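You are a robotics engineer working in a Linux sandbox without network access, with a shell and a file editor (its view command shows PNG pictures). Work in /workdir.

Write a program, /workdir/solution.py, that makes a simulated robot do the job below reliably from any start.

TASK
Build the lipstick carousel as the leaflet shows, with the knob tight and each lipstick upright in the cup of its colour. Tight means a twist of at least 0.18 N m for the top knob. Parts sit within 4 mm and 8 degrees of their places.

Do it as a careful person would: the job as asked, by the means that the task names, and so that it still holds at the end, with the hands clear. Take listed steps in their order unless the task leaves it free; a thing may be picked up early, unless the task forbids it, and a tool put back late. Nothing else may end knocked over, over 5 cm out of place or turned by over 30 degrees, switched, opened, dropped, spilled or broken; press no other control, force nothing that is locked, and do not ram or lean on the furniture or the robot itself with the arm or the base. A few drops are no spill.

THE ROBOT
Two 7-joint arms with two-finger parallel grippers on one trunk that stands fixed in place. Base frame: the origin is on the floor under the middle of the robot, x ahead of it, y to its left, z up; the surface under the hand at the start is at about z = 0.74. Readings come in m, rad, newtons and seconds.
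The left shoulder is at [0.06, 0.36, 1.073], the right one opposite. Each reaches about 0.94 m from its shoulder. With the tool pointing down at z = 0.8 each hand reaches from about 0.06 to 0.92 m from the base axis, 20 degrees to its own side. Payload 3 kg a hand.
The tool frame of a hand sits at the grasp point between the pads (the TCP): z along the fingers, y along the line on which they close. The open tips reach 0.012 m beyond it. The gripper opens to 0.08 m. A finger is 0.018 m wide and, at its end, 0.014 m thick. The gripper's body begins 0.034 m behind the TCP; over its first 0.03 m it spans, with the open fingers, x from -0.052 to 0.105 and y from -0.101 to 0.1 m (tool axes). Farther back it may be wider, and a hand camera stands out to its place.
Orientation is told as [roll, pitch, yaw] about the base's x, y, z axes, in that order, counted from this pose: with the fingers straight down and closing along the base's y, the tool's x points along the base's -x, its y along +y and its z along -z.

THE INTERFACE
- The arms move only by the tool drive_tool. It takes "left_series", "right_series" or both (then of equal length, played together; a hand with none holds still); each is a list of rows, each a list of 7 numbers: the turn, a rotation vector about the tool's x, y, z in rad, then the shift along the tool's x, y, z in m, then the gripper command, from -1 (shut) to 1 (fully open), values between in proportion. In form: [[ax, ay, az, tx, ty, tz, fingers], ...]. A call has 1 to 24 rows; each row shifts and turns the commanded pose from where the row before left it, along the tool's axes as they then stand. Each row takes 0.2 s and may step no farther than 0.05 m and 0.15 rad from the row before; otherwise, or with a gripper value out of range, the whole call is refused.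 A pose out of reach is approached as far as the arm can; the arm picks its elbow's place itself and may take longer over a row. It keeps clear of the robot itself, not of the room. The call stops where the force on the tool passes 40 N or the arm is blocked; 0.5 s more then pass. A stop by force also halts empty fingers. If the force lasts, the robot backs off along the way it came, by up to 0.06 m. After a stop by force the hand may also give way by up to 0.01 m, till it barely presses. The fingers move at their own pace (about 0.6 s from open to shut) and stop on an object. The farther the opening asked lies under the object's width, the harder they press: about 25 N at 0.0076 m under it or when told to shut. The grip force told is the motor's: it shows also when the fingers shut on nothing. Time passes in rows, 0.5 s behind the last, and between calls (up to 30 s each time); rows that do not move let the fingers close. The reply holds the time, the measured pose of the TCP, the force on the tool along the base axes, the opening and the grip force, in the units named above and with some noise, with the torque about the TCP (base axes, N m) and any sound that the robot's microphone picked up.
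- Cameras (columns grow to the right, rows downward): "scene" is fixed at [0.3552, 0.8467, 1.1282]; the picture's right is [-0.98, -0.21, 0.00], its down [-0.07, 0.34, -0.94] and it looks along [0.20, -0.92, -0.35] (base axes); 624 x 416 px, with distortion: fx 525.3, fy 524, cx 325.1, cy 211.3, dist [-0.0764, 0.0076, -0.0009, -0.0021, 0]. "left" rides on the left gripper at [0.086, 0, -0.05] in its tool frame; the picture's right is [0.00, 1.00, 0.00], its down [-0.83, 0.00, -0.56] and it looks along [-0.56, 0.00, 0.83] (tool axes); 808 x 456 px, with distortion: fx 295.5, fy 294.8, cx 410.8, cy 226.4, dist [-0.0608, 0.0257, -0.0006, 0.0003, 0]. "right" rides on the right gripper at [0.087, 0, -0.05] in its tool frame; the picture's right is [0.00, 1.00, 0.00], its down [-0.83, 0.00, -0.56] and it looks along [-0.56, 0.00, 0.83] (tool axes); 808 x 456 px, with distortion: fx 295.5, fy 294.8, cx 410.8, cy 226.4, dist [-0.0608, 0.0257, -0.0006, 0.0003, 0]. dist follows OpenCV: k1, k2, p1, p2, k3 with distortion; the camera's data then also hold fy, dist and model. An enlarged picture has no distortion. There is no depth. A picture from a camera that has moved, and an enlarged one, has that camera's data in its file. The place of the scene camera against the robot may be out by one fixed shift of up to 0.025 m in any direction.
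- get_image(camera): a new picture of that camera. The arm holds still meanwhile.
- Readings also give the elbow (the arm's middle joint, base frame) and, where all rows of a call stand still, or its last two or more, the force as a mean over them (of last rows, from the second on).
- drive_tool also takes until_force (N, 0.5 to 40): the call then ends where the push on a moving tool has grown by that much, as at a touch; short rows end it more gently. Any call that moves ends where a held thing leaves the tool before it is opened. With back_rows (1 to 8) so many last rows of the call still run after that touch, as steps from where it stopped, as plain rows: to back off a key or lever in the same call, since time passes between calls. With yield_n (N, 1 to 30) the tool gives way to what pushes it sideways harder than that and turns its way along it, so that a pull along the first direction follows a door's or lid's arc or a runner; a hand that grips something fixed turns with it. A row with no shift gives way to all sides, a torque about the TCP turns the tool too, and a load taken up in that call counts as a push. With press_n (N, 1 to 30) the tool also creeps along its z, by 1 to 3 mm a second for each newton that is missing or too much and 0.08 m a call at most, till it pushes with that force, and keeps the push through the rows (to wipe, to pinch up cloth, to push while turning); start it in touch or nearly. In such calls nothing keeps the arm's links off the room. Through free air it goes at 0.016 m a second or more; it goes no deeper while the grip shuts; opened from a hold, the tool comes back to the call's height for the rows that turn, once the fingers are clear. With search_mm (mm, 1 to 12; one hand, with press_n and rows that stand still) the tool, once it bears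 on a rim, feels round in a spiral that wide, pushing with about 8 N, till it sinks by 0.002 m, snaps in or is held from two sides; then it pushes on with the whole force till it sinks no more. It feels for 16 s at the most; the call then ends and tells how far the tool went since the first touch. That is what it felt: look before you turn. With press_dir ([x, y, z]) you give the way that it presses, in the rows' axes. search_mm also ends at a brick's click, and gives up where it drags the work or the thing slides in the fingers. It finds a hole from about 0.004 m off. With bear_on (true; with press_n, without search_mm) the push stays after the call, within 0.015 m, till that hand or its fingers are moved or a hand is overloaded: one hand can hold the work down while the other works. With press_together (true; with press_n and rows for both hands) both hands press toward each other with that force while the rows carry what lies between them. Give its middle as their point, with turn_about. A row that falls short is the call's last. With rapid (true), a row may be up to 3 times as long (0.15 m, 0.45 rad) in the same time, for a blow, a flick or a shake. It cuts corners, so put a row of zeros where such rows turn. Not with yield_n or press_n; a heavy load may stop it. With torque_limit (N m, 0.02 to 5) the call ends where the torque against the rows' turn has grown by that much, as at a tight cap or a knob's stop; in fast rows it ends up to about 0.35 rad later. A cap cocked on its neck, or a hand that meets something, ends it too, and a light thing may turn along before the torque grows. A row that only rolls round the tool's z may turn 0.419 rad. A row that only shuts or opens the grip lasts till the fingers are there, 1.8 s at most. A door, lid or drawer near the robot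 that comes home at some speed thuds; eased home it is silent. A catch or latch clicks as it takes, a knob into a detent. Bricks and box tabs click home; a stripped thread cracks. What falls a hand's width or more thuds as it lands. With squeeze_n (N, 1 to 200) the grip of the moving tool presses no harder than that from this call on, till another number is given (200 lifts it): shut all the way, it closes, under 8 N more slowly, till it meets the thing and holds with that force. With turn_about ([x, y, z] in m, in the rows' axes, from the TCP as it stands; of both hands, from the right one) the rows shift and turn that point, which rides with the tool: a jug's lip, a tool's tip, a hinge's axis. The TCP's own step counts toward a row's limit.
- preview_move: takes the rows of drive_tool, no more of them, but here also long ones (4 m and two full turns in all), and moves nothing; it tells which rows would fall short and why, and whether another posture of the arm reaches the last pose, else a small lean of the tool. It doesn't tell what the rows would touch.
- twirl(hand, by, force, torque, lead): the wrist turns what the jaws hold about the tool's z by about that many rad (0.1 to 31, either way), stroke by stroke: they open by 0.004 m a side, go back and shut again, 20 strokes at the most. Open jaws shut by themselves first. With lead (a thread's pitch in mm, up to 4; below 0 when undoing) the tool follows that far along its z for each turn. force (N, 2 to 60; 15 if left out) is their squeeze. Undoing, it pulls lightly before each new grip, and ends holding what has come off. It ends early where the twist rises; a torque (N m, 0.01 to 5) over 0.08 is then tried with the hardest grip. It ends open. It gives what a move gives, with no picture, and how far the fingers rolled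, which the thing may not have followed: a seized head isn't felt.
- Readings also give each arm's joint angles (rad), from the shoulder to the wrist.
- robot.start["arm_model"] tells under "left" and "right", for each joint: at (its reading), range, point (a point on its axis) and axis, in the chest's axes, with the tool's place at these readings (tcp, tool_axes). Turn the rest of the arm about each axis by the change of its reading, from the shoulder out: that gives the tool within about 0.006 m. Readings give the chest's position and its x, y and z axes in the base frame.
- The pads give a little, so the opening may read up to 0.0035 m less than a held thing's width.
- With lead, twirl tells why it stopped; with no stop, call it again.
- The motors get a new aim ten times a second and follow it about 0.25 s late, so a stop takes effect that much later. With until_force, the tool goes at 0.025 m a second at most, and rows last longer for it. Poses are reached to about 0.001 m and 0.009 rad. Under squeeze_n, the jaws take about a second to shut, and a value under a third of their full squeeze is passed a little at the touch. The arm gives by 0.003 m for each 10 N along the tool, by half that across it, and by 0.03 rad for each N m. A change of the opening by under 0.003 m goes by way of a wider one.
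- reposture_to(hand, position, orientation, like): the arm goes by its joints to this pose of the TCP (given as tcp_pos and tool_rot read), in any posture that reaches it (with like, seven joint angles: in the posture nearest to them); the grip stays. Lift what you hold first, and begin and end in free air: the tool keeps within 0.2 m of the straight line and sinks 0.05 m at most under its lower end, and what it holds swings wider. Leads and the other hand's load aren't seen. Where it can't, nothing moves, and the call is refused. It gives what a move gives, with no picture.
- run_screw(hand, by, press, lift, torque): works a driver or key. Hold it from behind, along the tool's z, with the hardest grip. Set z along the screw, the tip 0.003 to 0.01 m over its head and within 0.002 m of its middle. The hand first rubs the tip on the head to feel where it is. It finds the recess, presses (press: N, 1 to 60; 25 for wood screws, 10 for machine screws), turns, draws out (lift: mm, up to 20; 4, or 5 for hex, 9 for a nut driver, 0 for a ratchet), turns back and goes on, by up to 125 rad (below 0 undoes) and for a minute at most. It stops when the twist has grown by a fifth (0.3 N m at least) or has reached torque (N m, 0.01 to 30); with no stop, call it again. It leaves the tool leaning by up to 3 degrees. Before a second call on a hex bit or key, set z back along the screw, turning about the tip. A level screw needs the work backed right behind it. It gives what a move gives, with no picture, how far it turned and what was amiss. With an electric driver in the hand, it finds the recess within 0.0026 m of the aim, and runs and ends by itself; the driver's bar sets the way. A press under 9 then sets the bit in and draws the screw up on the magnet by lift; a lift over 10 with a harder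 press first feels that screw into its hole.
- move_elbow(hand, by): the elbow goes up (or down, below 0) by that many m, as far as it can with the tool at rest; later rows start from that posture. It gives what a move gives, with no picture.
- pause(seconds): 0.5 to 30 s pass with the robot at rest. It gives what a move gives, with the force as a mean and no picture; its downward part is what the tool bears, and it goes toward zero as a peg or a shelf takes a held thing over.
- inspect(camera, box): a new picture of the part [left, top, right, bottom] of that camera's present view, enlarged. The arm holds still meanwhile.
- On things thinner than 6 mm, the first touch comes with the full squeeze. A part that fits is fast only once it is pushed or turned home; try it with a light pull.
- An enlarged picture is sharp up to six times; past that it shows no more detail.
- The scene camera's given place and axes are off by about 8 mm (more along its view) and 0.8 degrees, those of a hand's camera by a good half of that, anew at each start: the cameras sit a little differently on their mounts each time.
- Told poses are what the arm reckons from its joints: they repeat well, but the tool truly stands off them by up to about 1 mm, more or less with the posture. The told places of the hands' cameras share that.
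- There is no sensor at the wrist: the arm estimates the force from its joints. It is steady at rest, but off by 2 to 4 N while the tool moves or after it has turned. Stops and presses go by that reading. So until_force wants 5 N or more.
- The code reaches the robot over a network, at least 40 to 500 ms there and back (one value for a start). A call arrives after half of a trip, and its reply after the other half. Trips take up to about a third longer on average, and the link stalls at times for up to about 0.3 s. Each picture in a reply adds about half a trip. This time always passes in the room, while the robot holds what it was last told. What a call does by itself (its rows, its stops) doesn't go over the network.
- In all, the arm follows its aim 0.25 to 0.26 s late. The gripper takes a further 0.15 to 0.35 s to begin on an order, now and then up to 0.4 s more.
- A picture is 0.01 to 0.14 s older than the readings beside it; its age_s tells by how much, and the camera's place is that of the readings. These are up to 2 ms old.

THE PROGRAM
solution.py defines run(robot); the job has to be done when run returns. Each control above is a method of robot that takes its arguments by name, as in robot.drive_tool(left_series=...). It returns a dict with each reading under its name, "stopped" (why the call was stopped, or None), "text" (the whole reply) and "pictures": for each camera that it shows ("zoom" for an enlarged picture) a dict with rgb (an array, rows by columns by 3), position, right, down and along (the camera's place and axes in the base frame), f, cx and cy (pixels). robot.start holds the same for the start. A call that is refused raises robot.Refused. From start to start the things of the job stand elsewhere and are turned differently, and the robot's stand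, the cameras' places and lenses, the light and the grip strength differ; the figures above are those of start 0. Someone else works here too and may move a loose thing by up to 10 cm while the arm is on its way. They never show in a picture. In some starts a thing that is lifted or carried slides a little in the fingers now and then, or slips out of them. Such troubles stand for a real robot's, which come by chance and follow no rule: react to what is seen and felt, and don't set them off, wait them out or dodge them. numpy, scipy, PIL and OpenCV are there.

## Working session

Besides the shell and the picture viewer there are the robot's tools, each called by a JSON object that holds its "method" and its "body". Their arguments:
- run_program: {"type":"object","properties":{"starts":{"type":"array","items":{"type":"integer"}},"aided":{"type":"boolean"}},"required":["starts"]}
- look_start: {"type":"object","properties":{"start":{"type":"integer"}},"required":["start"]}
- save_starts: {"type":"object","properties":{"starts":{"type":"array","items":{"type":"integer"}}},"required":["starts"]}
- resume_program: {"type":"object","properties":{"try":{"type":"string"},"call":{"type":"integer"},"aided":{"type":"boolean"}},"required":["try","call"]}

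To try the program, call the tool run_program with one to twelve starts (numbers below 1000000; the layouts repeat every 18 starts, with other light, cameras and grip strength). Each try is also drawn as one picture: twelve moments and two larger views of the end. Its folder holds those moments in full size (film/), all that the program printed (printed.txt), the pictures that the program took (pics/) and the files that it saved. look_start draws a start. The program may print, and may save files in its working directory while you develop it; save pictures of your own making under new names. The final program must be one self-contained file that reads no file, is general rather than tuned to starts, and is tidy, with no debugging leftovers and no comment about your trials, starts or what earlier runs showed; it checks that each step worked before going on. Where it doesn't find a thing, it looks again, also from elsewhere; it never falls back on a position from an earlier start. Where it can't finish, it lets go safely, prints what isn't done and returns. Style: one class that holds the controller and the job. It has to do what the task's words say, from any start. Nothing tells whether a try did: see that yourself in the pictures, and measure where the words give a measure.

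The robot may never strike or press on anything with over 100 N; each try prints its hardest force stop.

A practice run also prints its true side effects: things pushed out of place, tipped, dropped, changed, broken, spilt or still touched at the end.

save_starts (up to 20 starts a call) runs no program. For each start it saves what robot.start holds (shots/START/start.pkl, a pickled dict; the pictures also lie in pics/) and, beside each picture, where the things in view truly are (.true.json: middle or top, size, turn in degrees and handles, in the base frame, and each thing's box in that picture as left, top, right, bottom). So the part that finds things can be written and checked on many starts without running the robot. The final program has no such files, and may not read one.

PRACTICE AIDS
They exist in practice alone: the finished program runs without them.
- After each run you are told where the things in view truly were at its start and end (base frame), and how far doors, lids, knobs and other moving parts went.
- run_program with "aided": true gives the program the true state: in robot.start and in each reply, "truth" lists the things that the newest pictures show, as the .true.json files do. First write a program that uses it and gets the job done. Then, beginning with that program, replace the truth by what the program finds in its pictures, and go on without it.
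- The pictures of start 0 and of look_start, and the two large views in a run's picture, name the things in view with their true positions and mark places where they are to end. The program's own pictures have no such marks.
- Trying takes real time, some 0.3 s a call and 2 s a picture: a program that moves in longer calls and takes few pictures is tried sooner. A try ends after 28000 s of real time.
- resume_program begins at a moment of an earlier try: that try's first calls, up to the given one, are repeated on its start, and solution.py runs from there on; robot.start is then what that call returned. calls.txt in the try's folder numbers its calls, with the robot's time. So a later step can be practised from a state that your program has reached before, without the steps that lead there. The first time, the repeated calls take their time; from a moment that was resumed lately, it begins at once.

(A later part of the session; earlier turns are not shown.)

```bash
cd /workdir && cat src/40_job.py | head -330
```

```text
def leg(arm, start, goal, pace):
    """Poses for the rows of a straight move that begins and ends gently."""
    marks = [between(arm, start, goal, share) for share in np.linspace(0, 1, 13)]
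    steps = [inv(before) @ after for before, after in pairwise(marks)]
    rows = 12 * max(max(norm(step[:3, 3]) / pace, norm(turn_of(step)) / 0.14) for step in steps)
    speeds = [0.5, *[1] * int(np.ceil(rows - 1.2)), 0.55, 0.15]
    return [between(arm, start, goal, share) for share in np.cumsum(speeds) / sum(speeds)]


def viewpoint(spot, distance, yaw, slant):
    """The tool's pose from which its camera looks at a spot, slanted from the vertical."""
    camera = pose(spot, yaw * UP) @ pose(turn=(0, -slant, 0)) @ DOWN @ spin(TURN / 4)
    return camera @ pose(-distance * UP) @ inv(CAMERA_MOUNT)


# ------------------------------------------------------------------------------ the job

# The left hand's first views, mirrored for the right one: x, y, distance, yaw, slant.
SURVEY = [(0.74, 0.36, 0.38, 0, 0.45), (0.6, 0.27, 0.42, -1.5, 0.6), (0.72, 0, 0.44, -0.4, 0.7),
          (0.48, 0.02, 0.36, -0.2, 0.35), (0.58, 0.22, 0.4, 1.2, 0.5), (0.46, 0.36, 0.36, 0, 0.3)]
NOOKS = [(0.86, 0.38), (0.86, -0.38), (0.7, 0), (0.52, 0.38), (0.52, -0.38), (0.4, 0)]
CALIBRATION = [0.004, 0.004, 0.008, 0.008, 0.008, 0.008, MM, MM, MM]
BRISK, GENTLE = 0.045, 0.003  # m for each row


class CarouselBuilder:
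    """Controls both arms and builds the carousel. A step that fails raises RuntimeError."""

    def __init__(self, robot):
        self.robot, self.readings = robot, robot.start
        self.arms = [self.new_arm("left", 1), self.new_arm("right", -1)]
        self.things = [Record(name=name, shape=MODELS[name], pose=None, failed_grips=[])
                       for name in [*MODELS, "bearing", *["divider"] * 3]]
        self.base, self.large, self.small = self.named("base", "turntable")
        self.places = self.list_places()
        self.clutter = None

    def new_arm(self, name, side):
        picture = self.robot.start["pictures"][name]
        arm = Record(name=name, side=side, shoulder=np.array([0.06, 0.36 * side, 1.073]),
                     lens=lens_of(picture), frame=np.array(picture["rgb"].shape[1::-1]),
                     mount_error=np.eye(4), shift=np.zeros(3), bias=np.zeros(6),
                     opening=0.08, load=None, hold=None)
        self.match_readings(arm, picture)
        return arm

    def list_places(self):
        """The leaflet's steps. Seats are a part's possible poses on its carrier; it goes in by
        depth, and may be let go and slide the last stretch where the post keeps the hand off.
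        """
        def place(name, carrier, seat, turns, depth, slide=0):
            return Record(name=name, carrier=carrier, depth=depth * MM, slide=slide * MM, thing=None,
                          seats=[seat @ spin(k * TURN / turns) for k in range(turns)])

        def on_post(name, height, turns=72):
            return place(name, self.base, raised(spin(TURN / 8), height * MM), turns,
                         164 - height, max(130 - height, 0))

        return [on_post("bearing", 16.8), on_post("large turntable", 25.8, 4),
                *(place("divider", self.large, spin(k * TURN / 4) @ pose((0.047, 0, 0.004)), 2, 42)
                  for k in range(4)),
                on_post("sleeve", 71.8), on_post("bearing", 93.8),
                on_post("small turntable", 102.8, 4), on_post("washer", 146.4),
                on_post("knob", 161),
                *(place(shade + " lipstick", self.small, pose(cup_place(shade) * MM), 72, 20)
                  for shade in SHADES)]

    def named(self, *words):
        return [thing for thing in self.things if thing.name.endswith(words)]

    def standing(self):
        """The things whose poses are known, other than those in the hands."""
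        return [thing for thing in self.things if thing.pose is not None
                and not among(thing, [arm.load for arm in self.arms])]

    def other(self, arm):
        return self.arms[arm is self.arms[0]]

    # Moving the arms

    def tool(self, arm):
        told = pose(self.readings[arm.name + "_tcp_pos"],
                    Rotation.from_euler("xyz", self.readings[arm.name + "_tool_rot"]).as_rotvec())
        return pose(arm.shift) @ nudged(told @ DOWN, arm.bias)

    def match_readings(self, arm, picture):
        """Makes the readings of the tool's pose agree with the place told for its camera."""
        LOG('bias', arm.name, (told_camera(picture) @ inv(CAMERA_MOUNT) - pose(-arm.shift) @ self.tool(arm))[:3, 3] * 1000, turn_of(told_camera(picture) @ inv(CAMERA_MOUNT) @ inv(self.tool(arm))) * 1000)  #dev
        arm.bias = np.zeros(6)
        read, told = self.tool(arm), pose(arm.shift) @ told_camera(picture) @ inv(CAMERA_MOUNT)
        arm.bias = np.r_[(told - read)[:3, 3], turn_of(told @ inv(read))]

    def width(self, arm):
        return self.readings[arm.name + "_grip_width"]

    def drive(self, arm, path, **options):
        """Takes the tool through a pose for each row; returns why it was stopped, if it was."""
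        fingers = np.clip(arm.opening / 0.04 - 1, -1, 1)
        steps = [inv(before) @ after for before, after in pairwise([self.tool(arm), *path])]
        rows = np.round([[*turn_of(step), *step[:3, 3], fingers] for step in steps], 6).tolist()
        for first in range(0, len(rows), 24):
            self.readings = self.robot.drive_tool(**{arm.name + "_series": rows[first:first + 24]},
                                                  **options)
            if arm.load is not None:
                self.check_load(arm)
            if self.readings["stopped"]:
                break
        return self.readings["stopped"]

    def check_load(self, arm):
        thing = arm.load
        thing.pose = self.tool(arm) @ inv(arm.hold)
        width = GRIPS[thing.name][2] * MM
        if not max(width - 4.5 * MM, 0.4 * MM) < self.width(arm) < width + 2 * MM:
            raise RuntimeError(f"the {thing.name} does not sit in the fingers")

    def set_fingers(self, arm, opening):
        arm.opening = opening
        self.drive(arm, [self.tool(arm)] * 2)

    def glide(self, arm, *corners, pace=BRISK):
        """Moves through free air, straight from one pose to the next."""
        path = [frame for start, goal in pairwise([self.tool(arm), *corners])
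                if norm(goal - start) > 1e-4 for frame in leg(arm, start, goal, pace)]
        stopped = self.drive(arm, path + [corners[-1]])
        if stopped:
            raise RuntimeError(f"the {arm.name} arm was stopped: {stopped}")

    def settle(self, arm, goal):
        """Moves to a pose near by and works off what the joints' friction leaves undone."""
        for _ in range(4):
            self.glide(arm, goal, pace=0.02)
            error = inv(goal) @ self.tool(arm)
            LOG('  settle', error[:3, 3] * 1000, turn_of(error) * 1000)  #dev
            if norm(error[:3, 3]) < 0.5 * MM and norm(turn_of(error)) < 0.008:
                return
        if norm(error[:3, 3]) > 3 * MM:
            raise RuntimeError(f"the {arm.name} arm does not reach its pose")

    def lower(self, arm, goal):
        """Goes down until the tool touches; returns how far it stays above the goal."""
        self.drive(arm, leg(arm, self.tool(arm), goal, GENTLE), until_force=7)
        LOG('  lower', (self.tool(arm) - goal)[:3, 3] * 1000, self.readings['stopped'], self.readings[arm.name + '_force'])  #dev
        return (self.tool(arm) - goal)[2, 3]

    def travel(self, arm, goal, stay_high=False):
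        """Moves over everything that stands on the table, and then down to a pose."""
        start, other = self.tool(arm), self.other(arm)
        way = [between(arm, start, goal, share) for share in np.linspace(0, 1, 25)]
        if min(norm((frame - self.tool(other))[:2, 3]) for frame in way[12:]) < 0.29:
            self.glide(other, pose((0.35, 0.52 * other.side, 1.06)) @ DOWN)
        heights = relief(self.standing(), wide=True)
        load = [] if arm.load is None else [carried(inv(arm.hold), arm.load.shape.cloud)]
        top = 0.025 + max(frame[2, 3] + intrusion(heights, arm, frame, self.width(arm), load=load)
                          for frame in way)
        corners = [raised(frame, max(top - frame[2, 3], 0)) for frame in (start, goal)]
        self.glide(arm, *corners, *[goal] * (not stay_high))

    def stand_by(self, arm):
        """Brings a hand to where it is clear of the work and its camera sees the carousel."""
        spot = self.base.pose[:3, 3] * (1, 1, 0) + (max(0.4 - self.base.pose[0, 3], 0), 0, 1.03)
        goal = pose(spot, -arm.side * TURN / 4 * UP) @ pose((-0.38, 0, 0), (0, -0.26, 0)) @ DOWN
        if norm((goal - self.tool(arm))[:3, 3]) > 0.02:
            arm.opening = 0.08
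            self.travel(arm, goal, stay_high=True)

    # Looking

    def look(self, arm, spot=None, radius=None):
        """A new view from a hand's camera, enlarged to a radius about a spot if one is given."""
        if spot is None:
            picture = self.robot.get_image(camera=arm.name)["pictures"][arm.name]
        else:
            ray = arm.lens @ carried(inv(self.tool(arm) @ CAMERA_MOUNT @ arm.mount_error), spot)
            half = arm.frame * np.clip(radius * arm.lens[1, 1] / ray[2] / arm.frame[1], 1 / 12, 0.5)
            middle = np.clip(ray[:2] / ray[2], half, arm.frame - half)
            limits = [round(limit) for limit in (*(middle - half), *(middle + half))]
            picture = self.robot.inspect(camera=arm.name, box=limits)["pictures"]["zoom"]
        self.match_readings(arm, picture)
        screens = [Record(shape=gripper(round(self.width(hand) / MM)), pose=self.tool(hand))
                   for hand in self.arms]
        screens += [Record(shape=hand.load.shape, pose=hand.load.pose)
                    for hand in self.arms if hand.load is not None]
        return make_view(picture, arm, screens)

    def survey(self):
        """Looks over the table, calibrates the cameras on the large parts and finds the rest."""
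        views = []
        for arm in self.arms:
            other = self.other(arm)
            self.glide(other, pose((0.35, 0.52 * other.side, 1.06)) @ DOWN)
            for x, y, distance, yaw, slant in SURVEY:
                self.glide(arm, viewpoint((x, y * arm.side, TABLE), distance, yaw * arm.side, slant))
                views.append(self.look(arm))
            arm.table_tone = table_tone(views[-len(SURVEY):])
        search(self.named("base", "turntable"), views, [], spread=0.015, least=0.05)
        self.calibrate(views, 0.015)
        for thing in self.things:
            thing.pose = None
        search(self.named("leaflet"), views, [], spread=0.05)
        self.search_missing(views, WORK_AREA)
        self.calibrate(views, 0.004)
        self.clutter = abs(evidence_maps(views, self.standing(), WORK_AREA)(TABLE + 0.006, None))
        for thing in self.things:  #dev
            SHOW('survey', thing, views, self)  #dev
        LOG('arms', [(a.mount_error[:3, 3] * 1000, turn_of(a.mount_error) * 1000, a.shift * 1000) for a in self.arms])  #dev
        self.find_missing(NOOKS)

    def calibrate(self, views, spread):
        if self.base.pose is not None:
            self.base.pose[2, 3] = TABLE
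        groups = [([thing], np.multiply(table_slack(thing), [1, 1, 0.1 if thing is self.base else 1, 1, 1, 1]))
                  for thing in self.standing()]
        fit(groups, views, self.standing(), spread, [(arm, CALIBRATION) for arm in self.arms])

    def search_missing(self, views, area):
        for words in (("base", "turntable"), ("divider", "lipstick"),
                      ("bearing", "sleeve", "washer", "knob")):
            missing = [thing for thing in self.named(*words) if thing.pose is None]
            if missing:
                search(missing, views, self.standing(), area)

    def find_missing(self, spots):
        """Looks at one spot after another, from three sides, until every thing is found."""
        for x, y in spots:
            if all(thing.pose is not None for thing in self.things):
                return
            arm, views = self.arms[int(y < 0)], []
            for yaw in np.arctan2(y - arm.shoulder[1], x) + np.array([-0.9, 0, 0.9]):
                arm.opening = 0.08
                self.travel(arm, viewpoint((x, y, TABLE), 0.35, yaw, 0.6), stay_high=True)
                views.append(self.look(arm))
            missing = [thing for thing in self.things if thing.pose is None]  #dev
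            self.search_missing(views, np.add([[x], [y]], (-0.22, 0.22)))
            for thing in missing:  #dev
                SHOW('found', thing, views, self)  #dev
        missing = [thing.name for thing in self.things if thing.pose is None]
        if missing:
            raise RuntimeError("not to be seen: " + ", ".join(missing))

    def watch(self, arm, spot):
        """The other hand's view of a spot, with a calibration of its own to be fitted."""
        view = self.look(self.other(arm), spot, 0.075)
        view.arm = Record(**vars(view.arm))
        return view

    def track_carousel(self, views, carrier):
        """Follows the carousel, which slides and turns freely. The last view is the watcher's."""
        stack = [self.base] + [place.thing for place in self.places
                               if among(place.thing, [self.large, self.small])]
        groups = [([thing], [0.3 * MM] * 3 + [0, 0, 0.05 * bool(thing.shape.period)])
                  for thing in stack] + [(stack, [0.005, 0.005, MM, 0, 0, 0])]
        cameras = [(views[-1].arm, [0] * 6 + [1.5 * MM] * 3)]
        fit(groups, views, self.standing(), 0.006, cameras)
        if carrier.shape.period:
            turn_to_fit(carrier, views)
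            self.reseat()
            fit(groups, views, self.standing(), 0.003, cameras)
        for thing in stack:  #dev
            SHOW('  track', thing, views, self)  #dev
        LOG('  watcher', (views[-1].arm.shift - self.arms[views[-1].arm.side < 0].shift) * 1000)  #dev
        self.reseat()
        if match(stack[-1], views, self.standing()).score < 0.25:
            raise RuntimeError("the carousel is not where it was")

    def reseat(self):
        """Lets the parts that are in place follow their carriers."""
        for place in self.places:
            if place.thing is not None and not place.name.endswith("turntable"):
                place.thing.pose = place.carrier.pose @ place.seats[0]

    # The steps

    def pick(self, thing, plan):
        arm, views = plan.arm, []
        arm.opening = plan.opening
        above = (carried(thing.pose, thing.shape.cloud)[:, 2].max() + 0.02
                 - (thing.pose @ plan.approach)[2, 3])
        for move, height in ((self.travel, above + 0.08), (self.settle, above)):
            move(arm, raised(thing.pose @ plan.approach, height))
            views.append(self.look(arm, carried(thing.pose, thing.shape.middle),
                                   thing.shape.size + 0.012))
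            fit([([thing], table_slack(thing))], views, self.standing(), 0.006)
            SHOW('  pick', thing, views, self)  #dev
            if match(thing, views[-1:], self.standing()).score < 0.3:
                raise RuntimeError(f"the {thing.name} is not where it was")
        self.settle(arm, raised(thing.pose @ plan.approach, above - 0.004))
        if self.lower(arm, thing.pose @ plan.approach) > 2.5 * MM:
            thing.failed_grips.append(self.tool(arm))
            raise RuntimeError(f"the fingers do not get down beside the {thing.name}")
        self.set_fingers(arm, 0)
        held = inv(self.tool(arm)) @ thing.pose
        arm.load, arm.hold = thing, inv(pose((0, -held[1, 3], 0)) @ held)
        LOG('  held', held[:3, 3] * 1000, self.width(arm), self.readings[arm.name + '_grip_force'], self.readings[arm.name + '_force'])  #dev
        self.check_load(arm)
        self.glide(arm, raised(self.tool(arm), 0.03), pace=0.01)

    def track_load(self, arm, views):
        """Measures how the load sits in the fingers, where it may have slid and swung."""
        thing, axes = arm.load, self.tool(arm)[:3, :3]
        slack = block_diag(axes, axes) * [0.004, MM, 0.004, 0.01, 0.06, 0.02 * bool(thing.shape.period)]
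        before = thing.pose  #dev
        fit([([thing], slack)], views, self.standing(), 0.006)
        LOG('  in hand', axes.T @ (thing.pose - before)[:3, 3] * 1000, axes.T @ turn_of(thing.pose @ inv(before)) * 1000)  #dev
        SHOW('  load', thing, views, self)  #dev
        if match(thing, views, self.standing()).score < 0.25:
            raise RuntimeError(f"the {thing.name} is not seen in the fingers")
        arm.hold = inv(thing.pose) @ self.tool(arm)

    def insert(self, thing, plan):
        """Lines the load up over its place and lowers it as far as the hand can follow."""
        arm, place, overview = plan.arm, plan.place, []

        def seated(height=0.0):
            return raised(place.carrier.pose @ plan.seat @ arm.hold, height)

        mouth = carried(place.carrier.pose @ plan.seat, place.depth * UP)
        if thing.name.endswith("turntable"):
            self.travel(arm, seated(place.depth + 0.03) @ pose((-0.11, 0, 0)), stay_high=True)
            overview.append(self.look(arm, mouth - 0.06 * UP, 0.09))
        self.travel(arm, seated(place.depth + 0.018))
        for attempt in range(7):
            views = [self.look(arm, thing.pose[:3, 3], thing.shape.size + 0.035), self.watch(arm, mouth)]
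            self.track_carousel(overview + views, place.carrier)
            self.track_load(arm, views)
            error = inv(self.tool(arm)) @ seated(place.depth + 0.018)
            LOG('  error', error[:3, 3] * 1000, turn_of(error) * 1000)  #dev
            if norm(error[:3, 3]) < 0.005 and norm(turn_of(error)) < 0.07:
                aside = pose(carried(spin(2.1 * attempt), (MM * (attempt > 1), 0, 0)))
                fall = fall_height(relief(self.standing()), arm, seated(), thing)
```

```bash
cd /workdir && cat src/40_job.py | tail -n +331; cat dev/devtools.py dev/fake.py
```

```text
                self.settle(arm, aside @ seated(place.depth + 0.003))
                if self.lower(arm, aside @ seated(min(fall, place.slide))) < 2 * MM:
                    return
            self.glide(arm, seated(place.depth + 0.018), pace=0.01)
        raise RuntimeError(f"the {thing.name} does not go into its place")

    def release(self, arm):
        thing, arm.load = arm.load, None
        self.set_fingers(arm, release_opening(thing))

    def advance_slots(self, arm):
        """Pushes the divider between the open fingers a quarter round, for the next slot."""
        post, start = pose(self.base.pose[:3, 3]), self.tool(arm)
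        turns = [post @ spin(-arm.side * TURN / 8 * (1 - np.cos(phase))) @ inv(post)
                 for phase in np.linspace(0, np.pi, 21)[1:]]
        stopped = self.drive(arm, [turn @ start for turn in turns])
        LOG('  swing', stopped, self.readings[arm.name + '_force'])  #dev
        self.large.pose = self.large.pose @ spin(yaw_of(self.tool(arm) @ inv(start)))
        self.reseat()

    def check_seat(self, thing, plan):
        arm, place = plan.arm, plan.place
        thing.pose = place.carrier.pose @ plan.seat
        self.glide(arm, raised(self.tool(arm), 0.08), pace=0.025)
        middle = carried(thing.pose, thing.shape.middle)
        views = [self.look(arm, middle, thing.shape.size + 0.035), self.watch(arm, middle)]
        self.track_carousel(views, place.carrier)
        thing.pose = seat = place.carrier.pose @ plan.seat
        slack = [MM, MM, 0.003, 0.03, 0.03, 0.1 * bool(thing.shape.period)]
        fit([([thing], slack)], views, self.standing(), 0.004)
        error = inv(seat) @ thing.pose
        LOG('  seat', error[:3, 3] * 1000, turn_of(error) * 1000)  #dev
        SHOW('  seat', thing, views, self)  #dev
        if (match(thing, views, self.standing()).score < 0.3 or norm(error[:3, 3]) > 0.003
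                or lean_of(error) > 0.1):
            raise RuntimeError(f"the {thing.name} is not seen in its place")
        place.thing = thing

    def screw_on(self, arm, knob):
        """Turns the knob down in strokes, pressing so that the base does not turn along."""
        for _ in range(14):
            axis = self.base.pose[:3, 3] * (1, 1, 0) + self.tool(arm)[2, 3] * UP
            start = wrist_frame(arm, axis, -UP) @ spin(arm.side * TURN / 8 - 2.45)
            angles = np.arange(0.3, 2.45 - posture(arm, self.tool(arm))[1], 0.3)
            stopped = self.drive(arm, [self.tool(arm) @ spin(angle) for angle in angles],
                                 press_n=10, torque_limit=0.25)
            LOG('  stroke', stopped, self.tool(arm)[:3, 3], self.twist(arm), self.readings[arm.name + '_force'], self.readings[arm.name + '_joint angles'])  #dev
            held = self.twist(arm)
            arm.load = None
            self.set_fingers(arm, 0.036)
            LOG('  open', self.tool(arm)[:3, 3], self.twist(arm), self.readings[arm.name + '_force'])  #dev
            if stopped and held - self.twist(arm) > 0.22:
                return
            back = np.linspace(0, -2.45 - posture(arm, self.tool(arm))[1], 15)
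            self.drive(arm, [self.tool(arm) @ spin(angle) for angle in back[1:]])
            self.settle(arm, start)
            self.set_fingers(arm, 0)
        raise RuntimeError("the knob does not get tight")

    def twist(self, arm):
        return np.mean([self.robot.pause(seconds=0.5)[arm.name + "_wrist_torque"][2] for _ in range(4)])

    def install(self, name):
        """Brings a part of this name to a free place for it, trying anew after a setback."""
        places = [place for place in self.places if place.name == name and place.thing is None]
        thing = next(thing for thing in self.named(name)
                     if not among(thing, [place.thing for place in self.places]))
        if thing is self.small:
            self.base.pose = pose(self.base.pose[:3, 3], (yaw_of(self.large.pose) - TURN / 8) * UP)
        for _ in range(3):
            plan = plan_transfer(self.arms, thing, places if name == "divider" else places[:1],
                                 self.standing(), self.clutter)
            if plan is None:
                raise RuntimeError(f"there is no way to grip the {name}")
            LOG('==', name, self.readings['t'], plan.arm.name, round(plan.cost, 1), plan.opening, posture(plan.arm, thing.pose @ plan.approach), lean_of(plan.hold @ DOWN))  #dev
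            try:
                self.stand_by(self.other(plan.arm))
                self.pick(thing, plan)
                self.insert(thing, plan)
                if name == "knob":
                    self.screw_on(plan.arm, thing)
                    plan.seat = plan.place.seats[0] = pose(0.1544 * UP)
                else:
                    self.release(plan.arm)
                if name == "divider" and len(places) > 1:
                    self.advance_slots(plan.arm)
                self.check_seat(thing, plan)
                return
            except RuntimeError as setback:
                print("Trying again:", setback)
                LOG('SETBACK', setback)  #dev
                if plan.arm.load is not None:
                    raise
                spot, thing.pose = thing.pose[:2, 3], None
                self.glide(plan.arm, raised(self.tool(plan.arm), 0.05))
                self.find_missing([spot])
        raise RuntimeError(f"the {name} could not be put in its place")

    def build(self):
        try:
            self.survey()
            for name in [place.name for place in self.places]:
                self.install(name)
            print("The carousel is built.")
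        except (RuntimeError, self.robot.Refused) as trouble:
            print(f"Stopped: {trouble}. Not in place:",
                  ", ".join(place.name for place in self.places if place.thing is None))
            return
        for arm in self.arms:
            self.stand_by(arm)


def run(robot):
    robot = RECORD(robot)  #dev
    CarouselBuilder(robot).build()


import pickle as _pickle, time as _time
np.set_printoptions(suppress=True, precision=1, linewidth=250, legacy='1.25')
_D = Record(log=None, truth={}, calls=[], n=0)
def DEBUG(*a): pass
def _fmt(a):
    if isinstance(a, (float, np.floating)): return f'{a:.4g}'
    if isinstance(a, np.ndarray) and a.size and abs(a).max() < 1.3 and a.size == 3 and a[2] > 0.7 and a[0] > 0.2: return '[' + ' '.join(f'{x:.4f}' for x in a) + ']'
    if isinstance(a, (list, tuple)): return '(' + ' '.join(map(_fmt, a)) + ')'
    return str(a)
def LOG(*a):
    if _D.log is None: _D.log = open('log.txt', 'w')
    print(_D.n, *map(_fmt, a), file=_D.log, flush=True)
def _kind(n):
    n = n.replace('new ', '')
    return {'carousel base': 'base', 'black collar': 'washer', 'top knob': 'knob', 'thrust bearing': 'bearing', 'large pink turntable': 'large turntable', 'spacer sleeve': 'sleeve', 'small cream turntable': 'small turntable'}.get(n, n)
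def SHOW(tag, thing, views, job):
    if thing.pose is None: return LOG(tag, thing.name, 'MISSING')
    out = ' '.join('%.2f/%.2f/%.2f' % (m.edge, m.colour, m.shown) for m in [match(thing, v, job.standing()) for v in ([[v] for v in views] if len(views) < 5 else [views])])
    mid = carried(thing.pose, thing.shape.middle)
    c = [t for t in _D.truth if _kind(t['name']) == thing.name]
    if c:
        t = min(c, key=lambda t: norm(mid - t['centre']))
        out += f" err {(mid - t['centre']) * 1000} tilt {t.get('tilt')}" + (f" yaw {np.degrees(wrapped(yaw_of(thing.pose) - np.radians(t['yaw']), thing.shape.period)):.1f}" if thing.shape.period else '')
    LOG(tag, thing.name, thing.pose[:3, 3], f'{np.degrees(yaw_of(thing.pose)):.1f}' if thing.shape.period else '', f'lean {np.degrees(lean_of(thing.pose)):.0f}' if lean_of(thing.pose) > 0.03 else '', out)
class RECORD:
    def __init__(s, robot):
        s.robot, s.start, s.Refused = robot, robot.start, robot.Refused
        s.file = open('calls.pkl', 'wb') if not hasattr(robot, 'replaying') else None
        s.keep('start', {}, robot.start); s.recent = []
    def keep(s, name, args, r):
        r = dict(r); r['pictures'] = {k: {**p, 'rgb': cv2.imencode('.png', p['rgb'])[1] if name == 'start' else None} for k, p in r.get('pictures', {}).items()}
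        if s.file: _pickle.dump((name, args, r), s.file); s.file.flush()
    def __getattr__(s, name):
        def call(**args):
            r = getattr(s.robot, name)(**args); _D.n += 1; s.keep(name, args, r)
            if r.get('pictures'):
                s.recent = (s.recent if _D.n < 32 else s.recent[-1:]) + [r.get('truth') or []]
                _D.truth = list({(t['name'], tuple(np.round(t['centre'], 1)) if 'divider' not in t['name'] else tuple(t['centre'])): t for l in s.recent for t in l}.values())
            extra = [l for l in r['text'].split('\n') if l and not l.startswith(('left_', 'right_', 'chest', 't:', 'left joints', 'right joints'))]
            if extra and not r.get('pictures'): LOG('    TEXT', name, r.get('t'), ' | '.join(extra)[:400])
            return r
        return call
"kinematic stand-in that checks the program's flow; vision is stubbed with stored poses"
from util import *
det=pickle.load(open('my/det.pkl','rb'))
class Fake:
    replaying=True
    class Refused(Exception): pass
    def __init__(s):
        s.start=pickle.load(open('shots/0/start.pkl','rb')); s.r=dict(s.start); s.t=0; s.pics=0
        s.T={h:pose(s.r[h+'_tcp_pos'],Rotation.from_euler('xyz',s.r[h+'_tool_rot']).as_rotvec())@DOWN for h in('left','right')}
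    def rep(s,**k):
        for h,T in s.T.items(): s.r[h+'_tcp_pos']=T[:3,3].tolist(); s.r[h+'_tool_rot']=Rotation.from_matrix((T@DOWN)[:3,:3]).as_euler('xyz').tolist()
        return {**s.r,'t':round(s.t,1),'text':'','pictures':{},'stopped':None,**k}
    def drive_tool(s,**k):
        json.dumps(k)
        for h in s.T:
            rows=k.get(h+'_series')
            if rows is None: continue
            assert 1<=len(rows)<=24,len(rows)
            for r in rows:
                roll=norm(r[:2])+norm(r[3:6])==0
                assert norm(r[:3])<=(0.419 if roll else 0.15) and norm(r[3:6])<=0.05 and abs(r[6])<=1,r
                s.T[h]=s.T[h]@pose(r[3:6],r[:3]); s.t+=.2
            w=(r[6]+1)*.04
            if w==0 and s.r[h+'_grip_force']<5: s.r[h+'_grip_width']=GRIPS[min([t for t in s.job.things if t.name in GRIPS],key=lambda t:norm(carried(t.pose,(0,0,GRIPS[t.name][1]*MM+.012))-s.T[h][:3,3])).name][2]*MM
            elif w: s.r[h+'_grip_width']=w
            s.r[h+'_grip_force']=25*(w==0)
        s.t+=.7; s.tw=0.3*('torque_limit' in k)
        return s.rep(stopped='torque' if s.tw else None)
    def pause(s,seconds): s.t+=seconds; return s.rep(left_wrist_torque=[0,0,s.tw],right_wrist_torque=[0,0,s.tw])
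    def pic(s,c):
        C=s.T[c]@CAMERA_MOUNT; s.pics+=1; return {**s.start['pictures'][c],'position':C[:3,3],'right':C[:3,0],'down':C[:3,1],'along':C[:3,2]}
    def get_image(s,camera): return s.rep(pictures={camera:s.pic(camera)})
    def inspect(s,camera,box): json.dumps(box); assert 0<=box[0]<box[2]<=808 and 0<=box[1]<box[3]<=456,box; return s.rep(pictures={'zoom':s.pic(camera)})
def one(f):
    robot=Fake(); robot.job=job=CarouselBuilder(robot); T=det[f][1]
    P={id(t):(p if p is not None else pose((0.925,0.333,0.74))) for t,(n,p) in zip(job.things,T)}
    def search(wanted,*a,**k):
        for t in wanted: t.pose=P[id(t)].copy()
    arms,V,TR=load(f)
    for n in arms: vars(arms[n]).update(vars(det[f][0][n]))
    sol.evidence_maps=lambda v,o,a: evidence_maps(V,o,a)
    sol.search=search; sol.fit=sol.turn_to_fit=sol.SHOW=lambda *a,**k:None; sol.match=lambda *a:Record(score=1,shown=1,edge=1,colour=1)
    out=[]
    sol.LOG=lambda *a: out.append(' '.join(map(sol._fmt,a))) if a[0] in('==','SETBACK') else None
    t0=time.time(); job.build(); print(f'--- layout {num(f)%18} t={robot.t:.0f} pics={robot.pics} cpu={time.time()-t0:.0f}\n'+'\n'.join(l for l in out if len(sys.argv)==2 or '!' in l or 'SETB' in l),flush=True)
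if __name__=='__main__':
    from multiprocessing import Pool
    Pool(2).map(one,[f for f in FILES if len(sys.argv)<2 or str(num(f)%18) in sys.argv],1)
```

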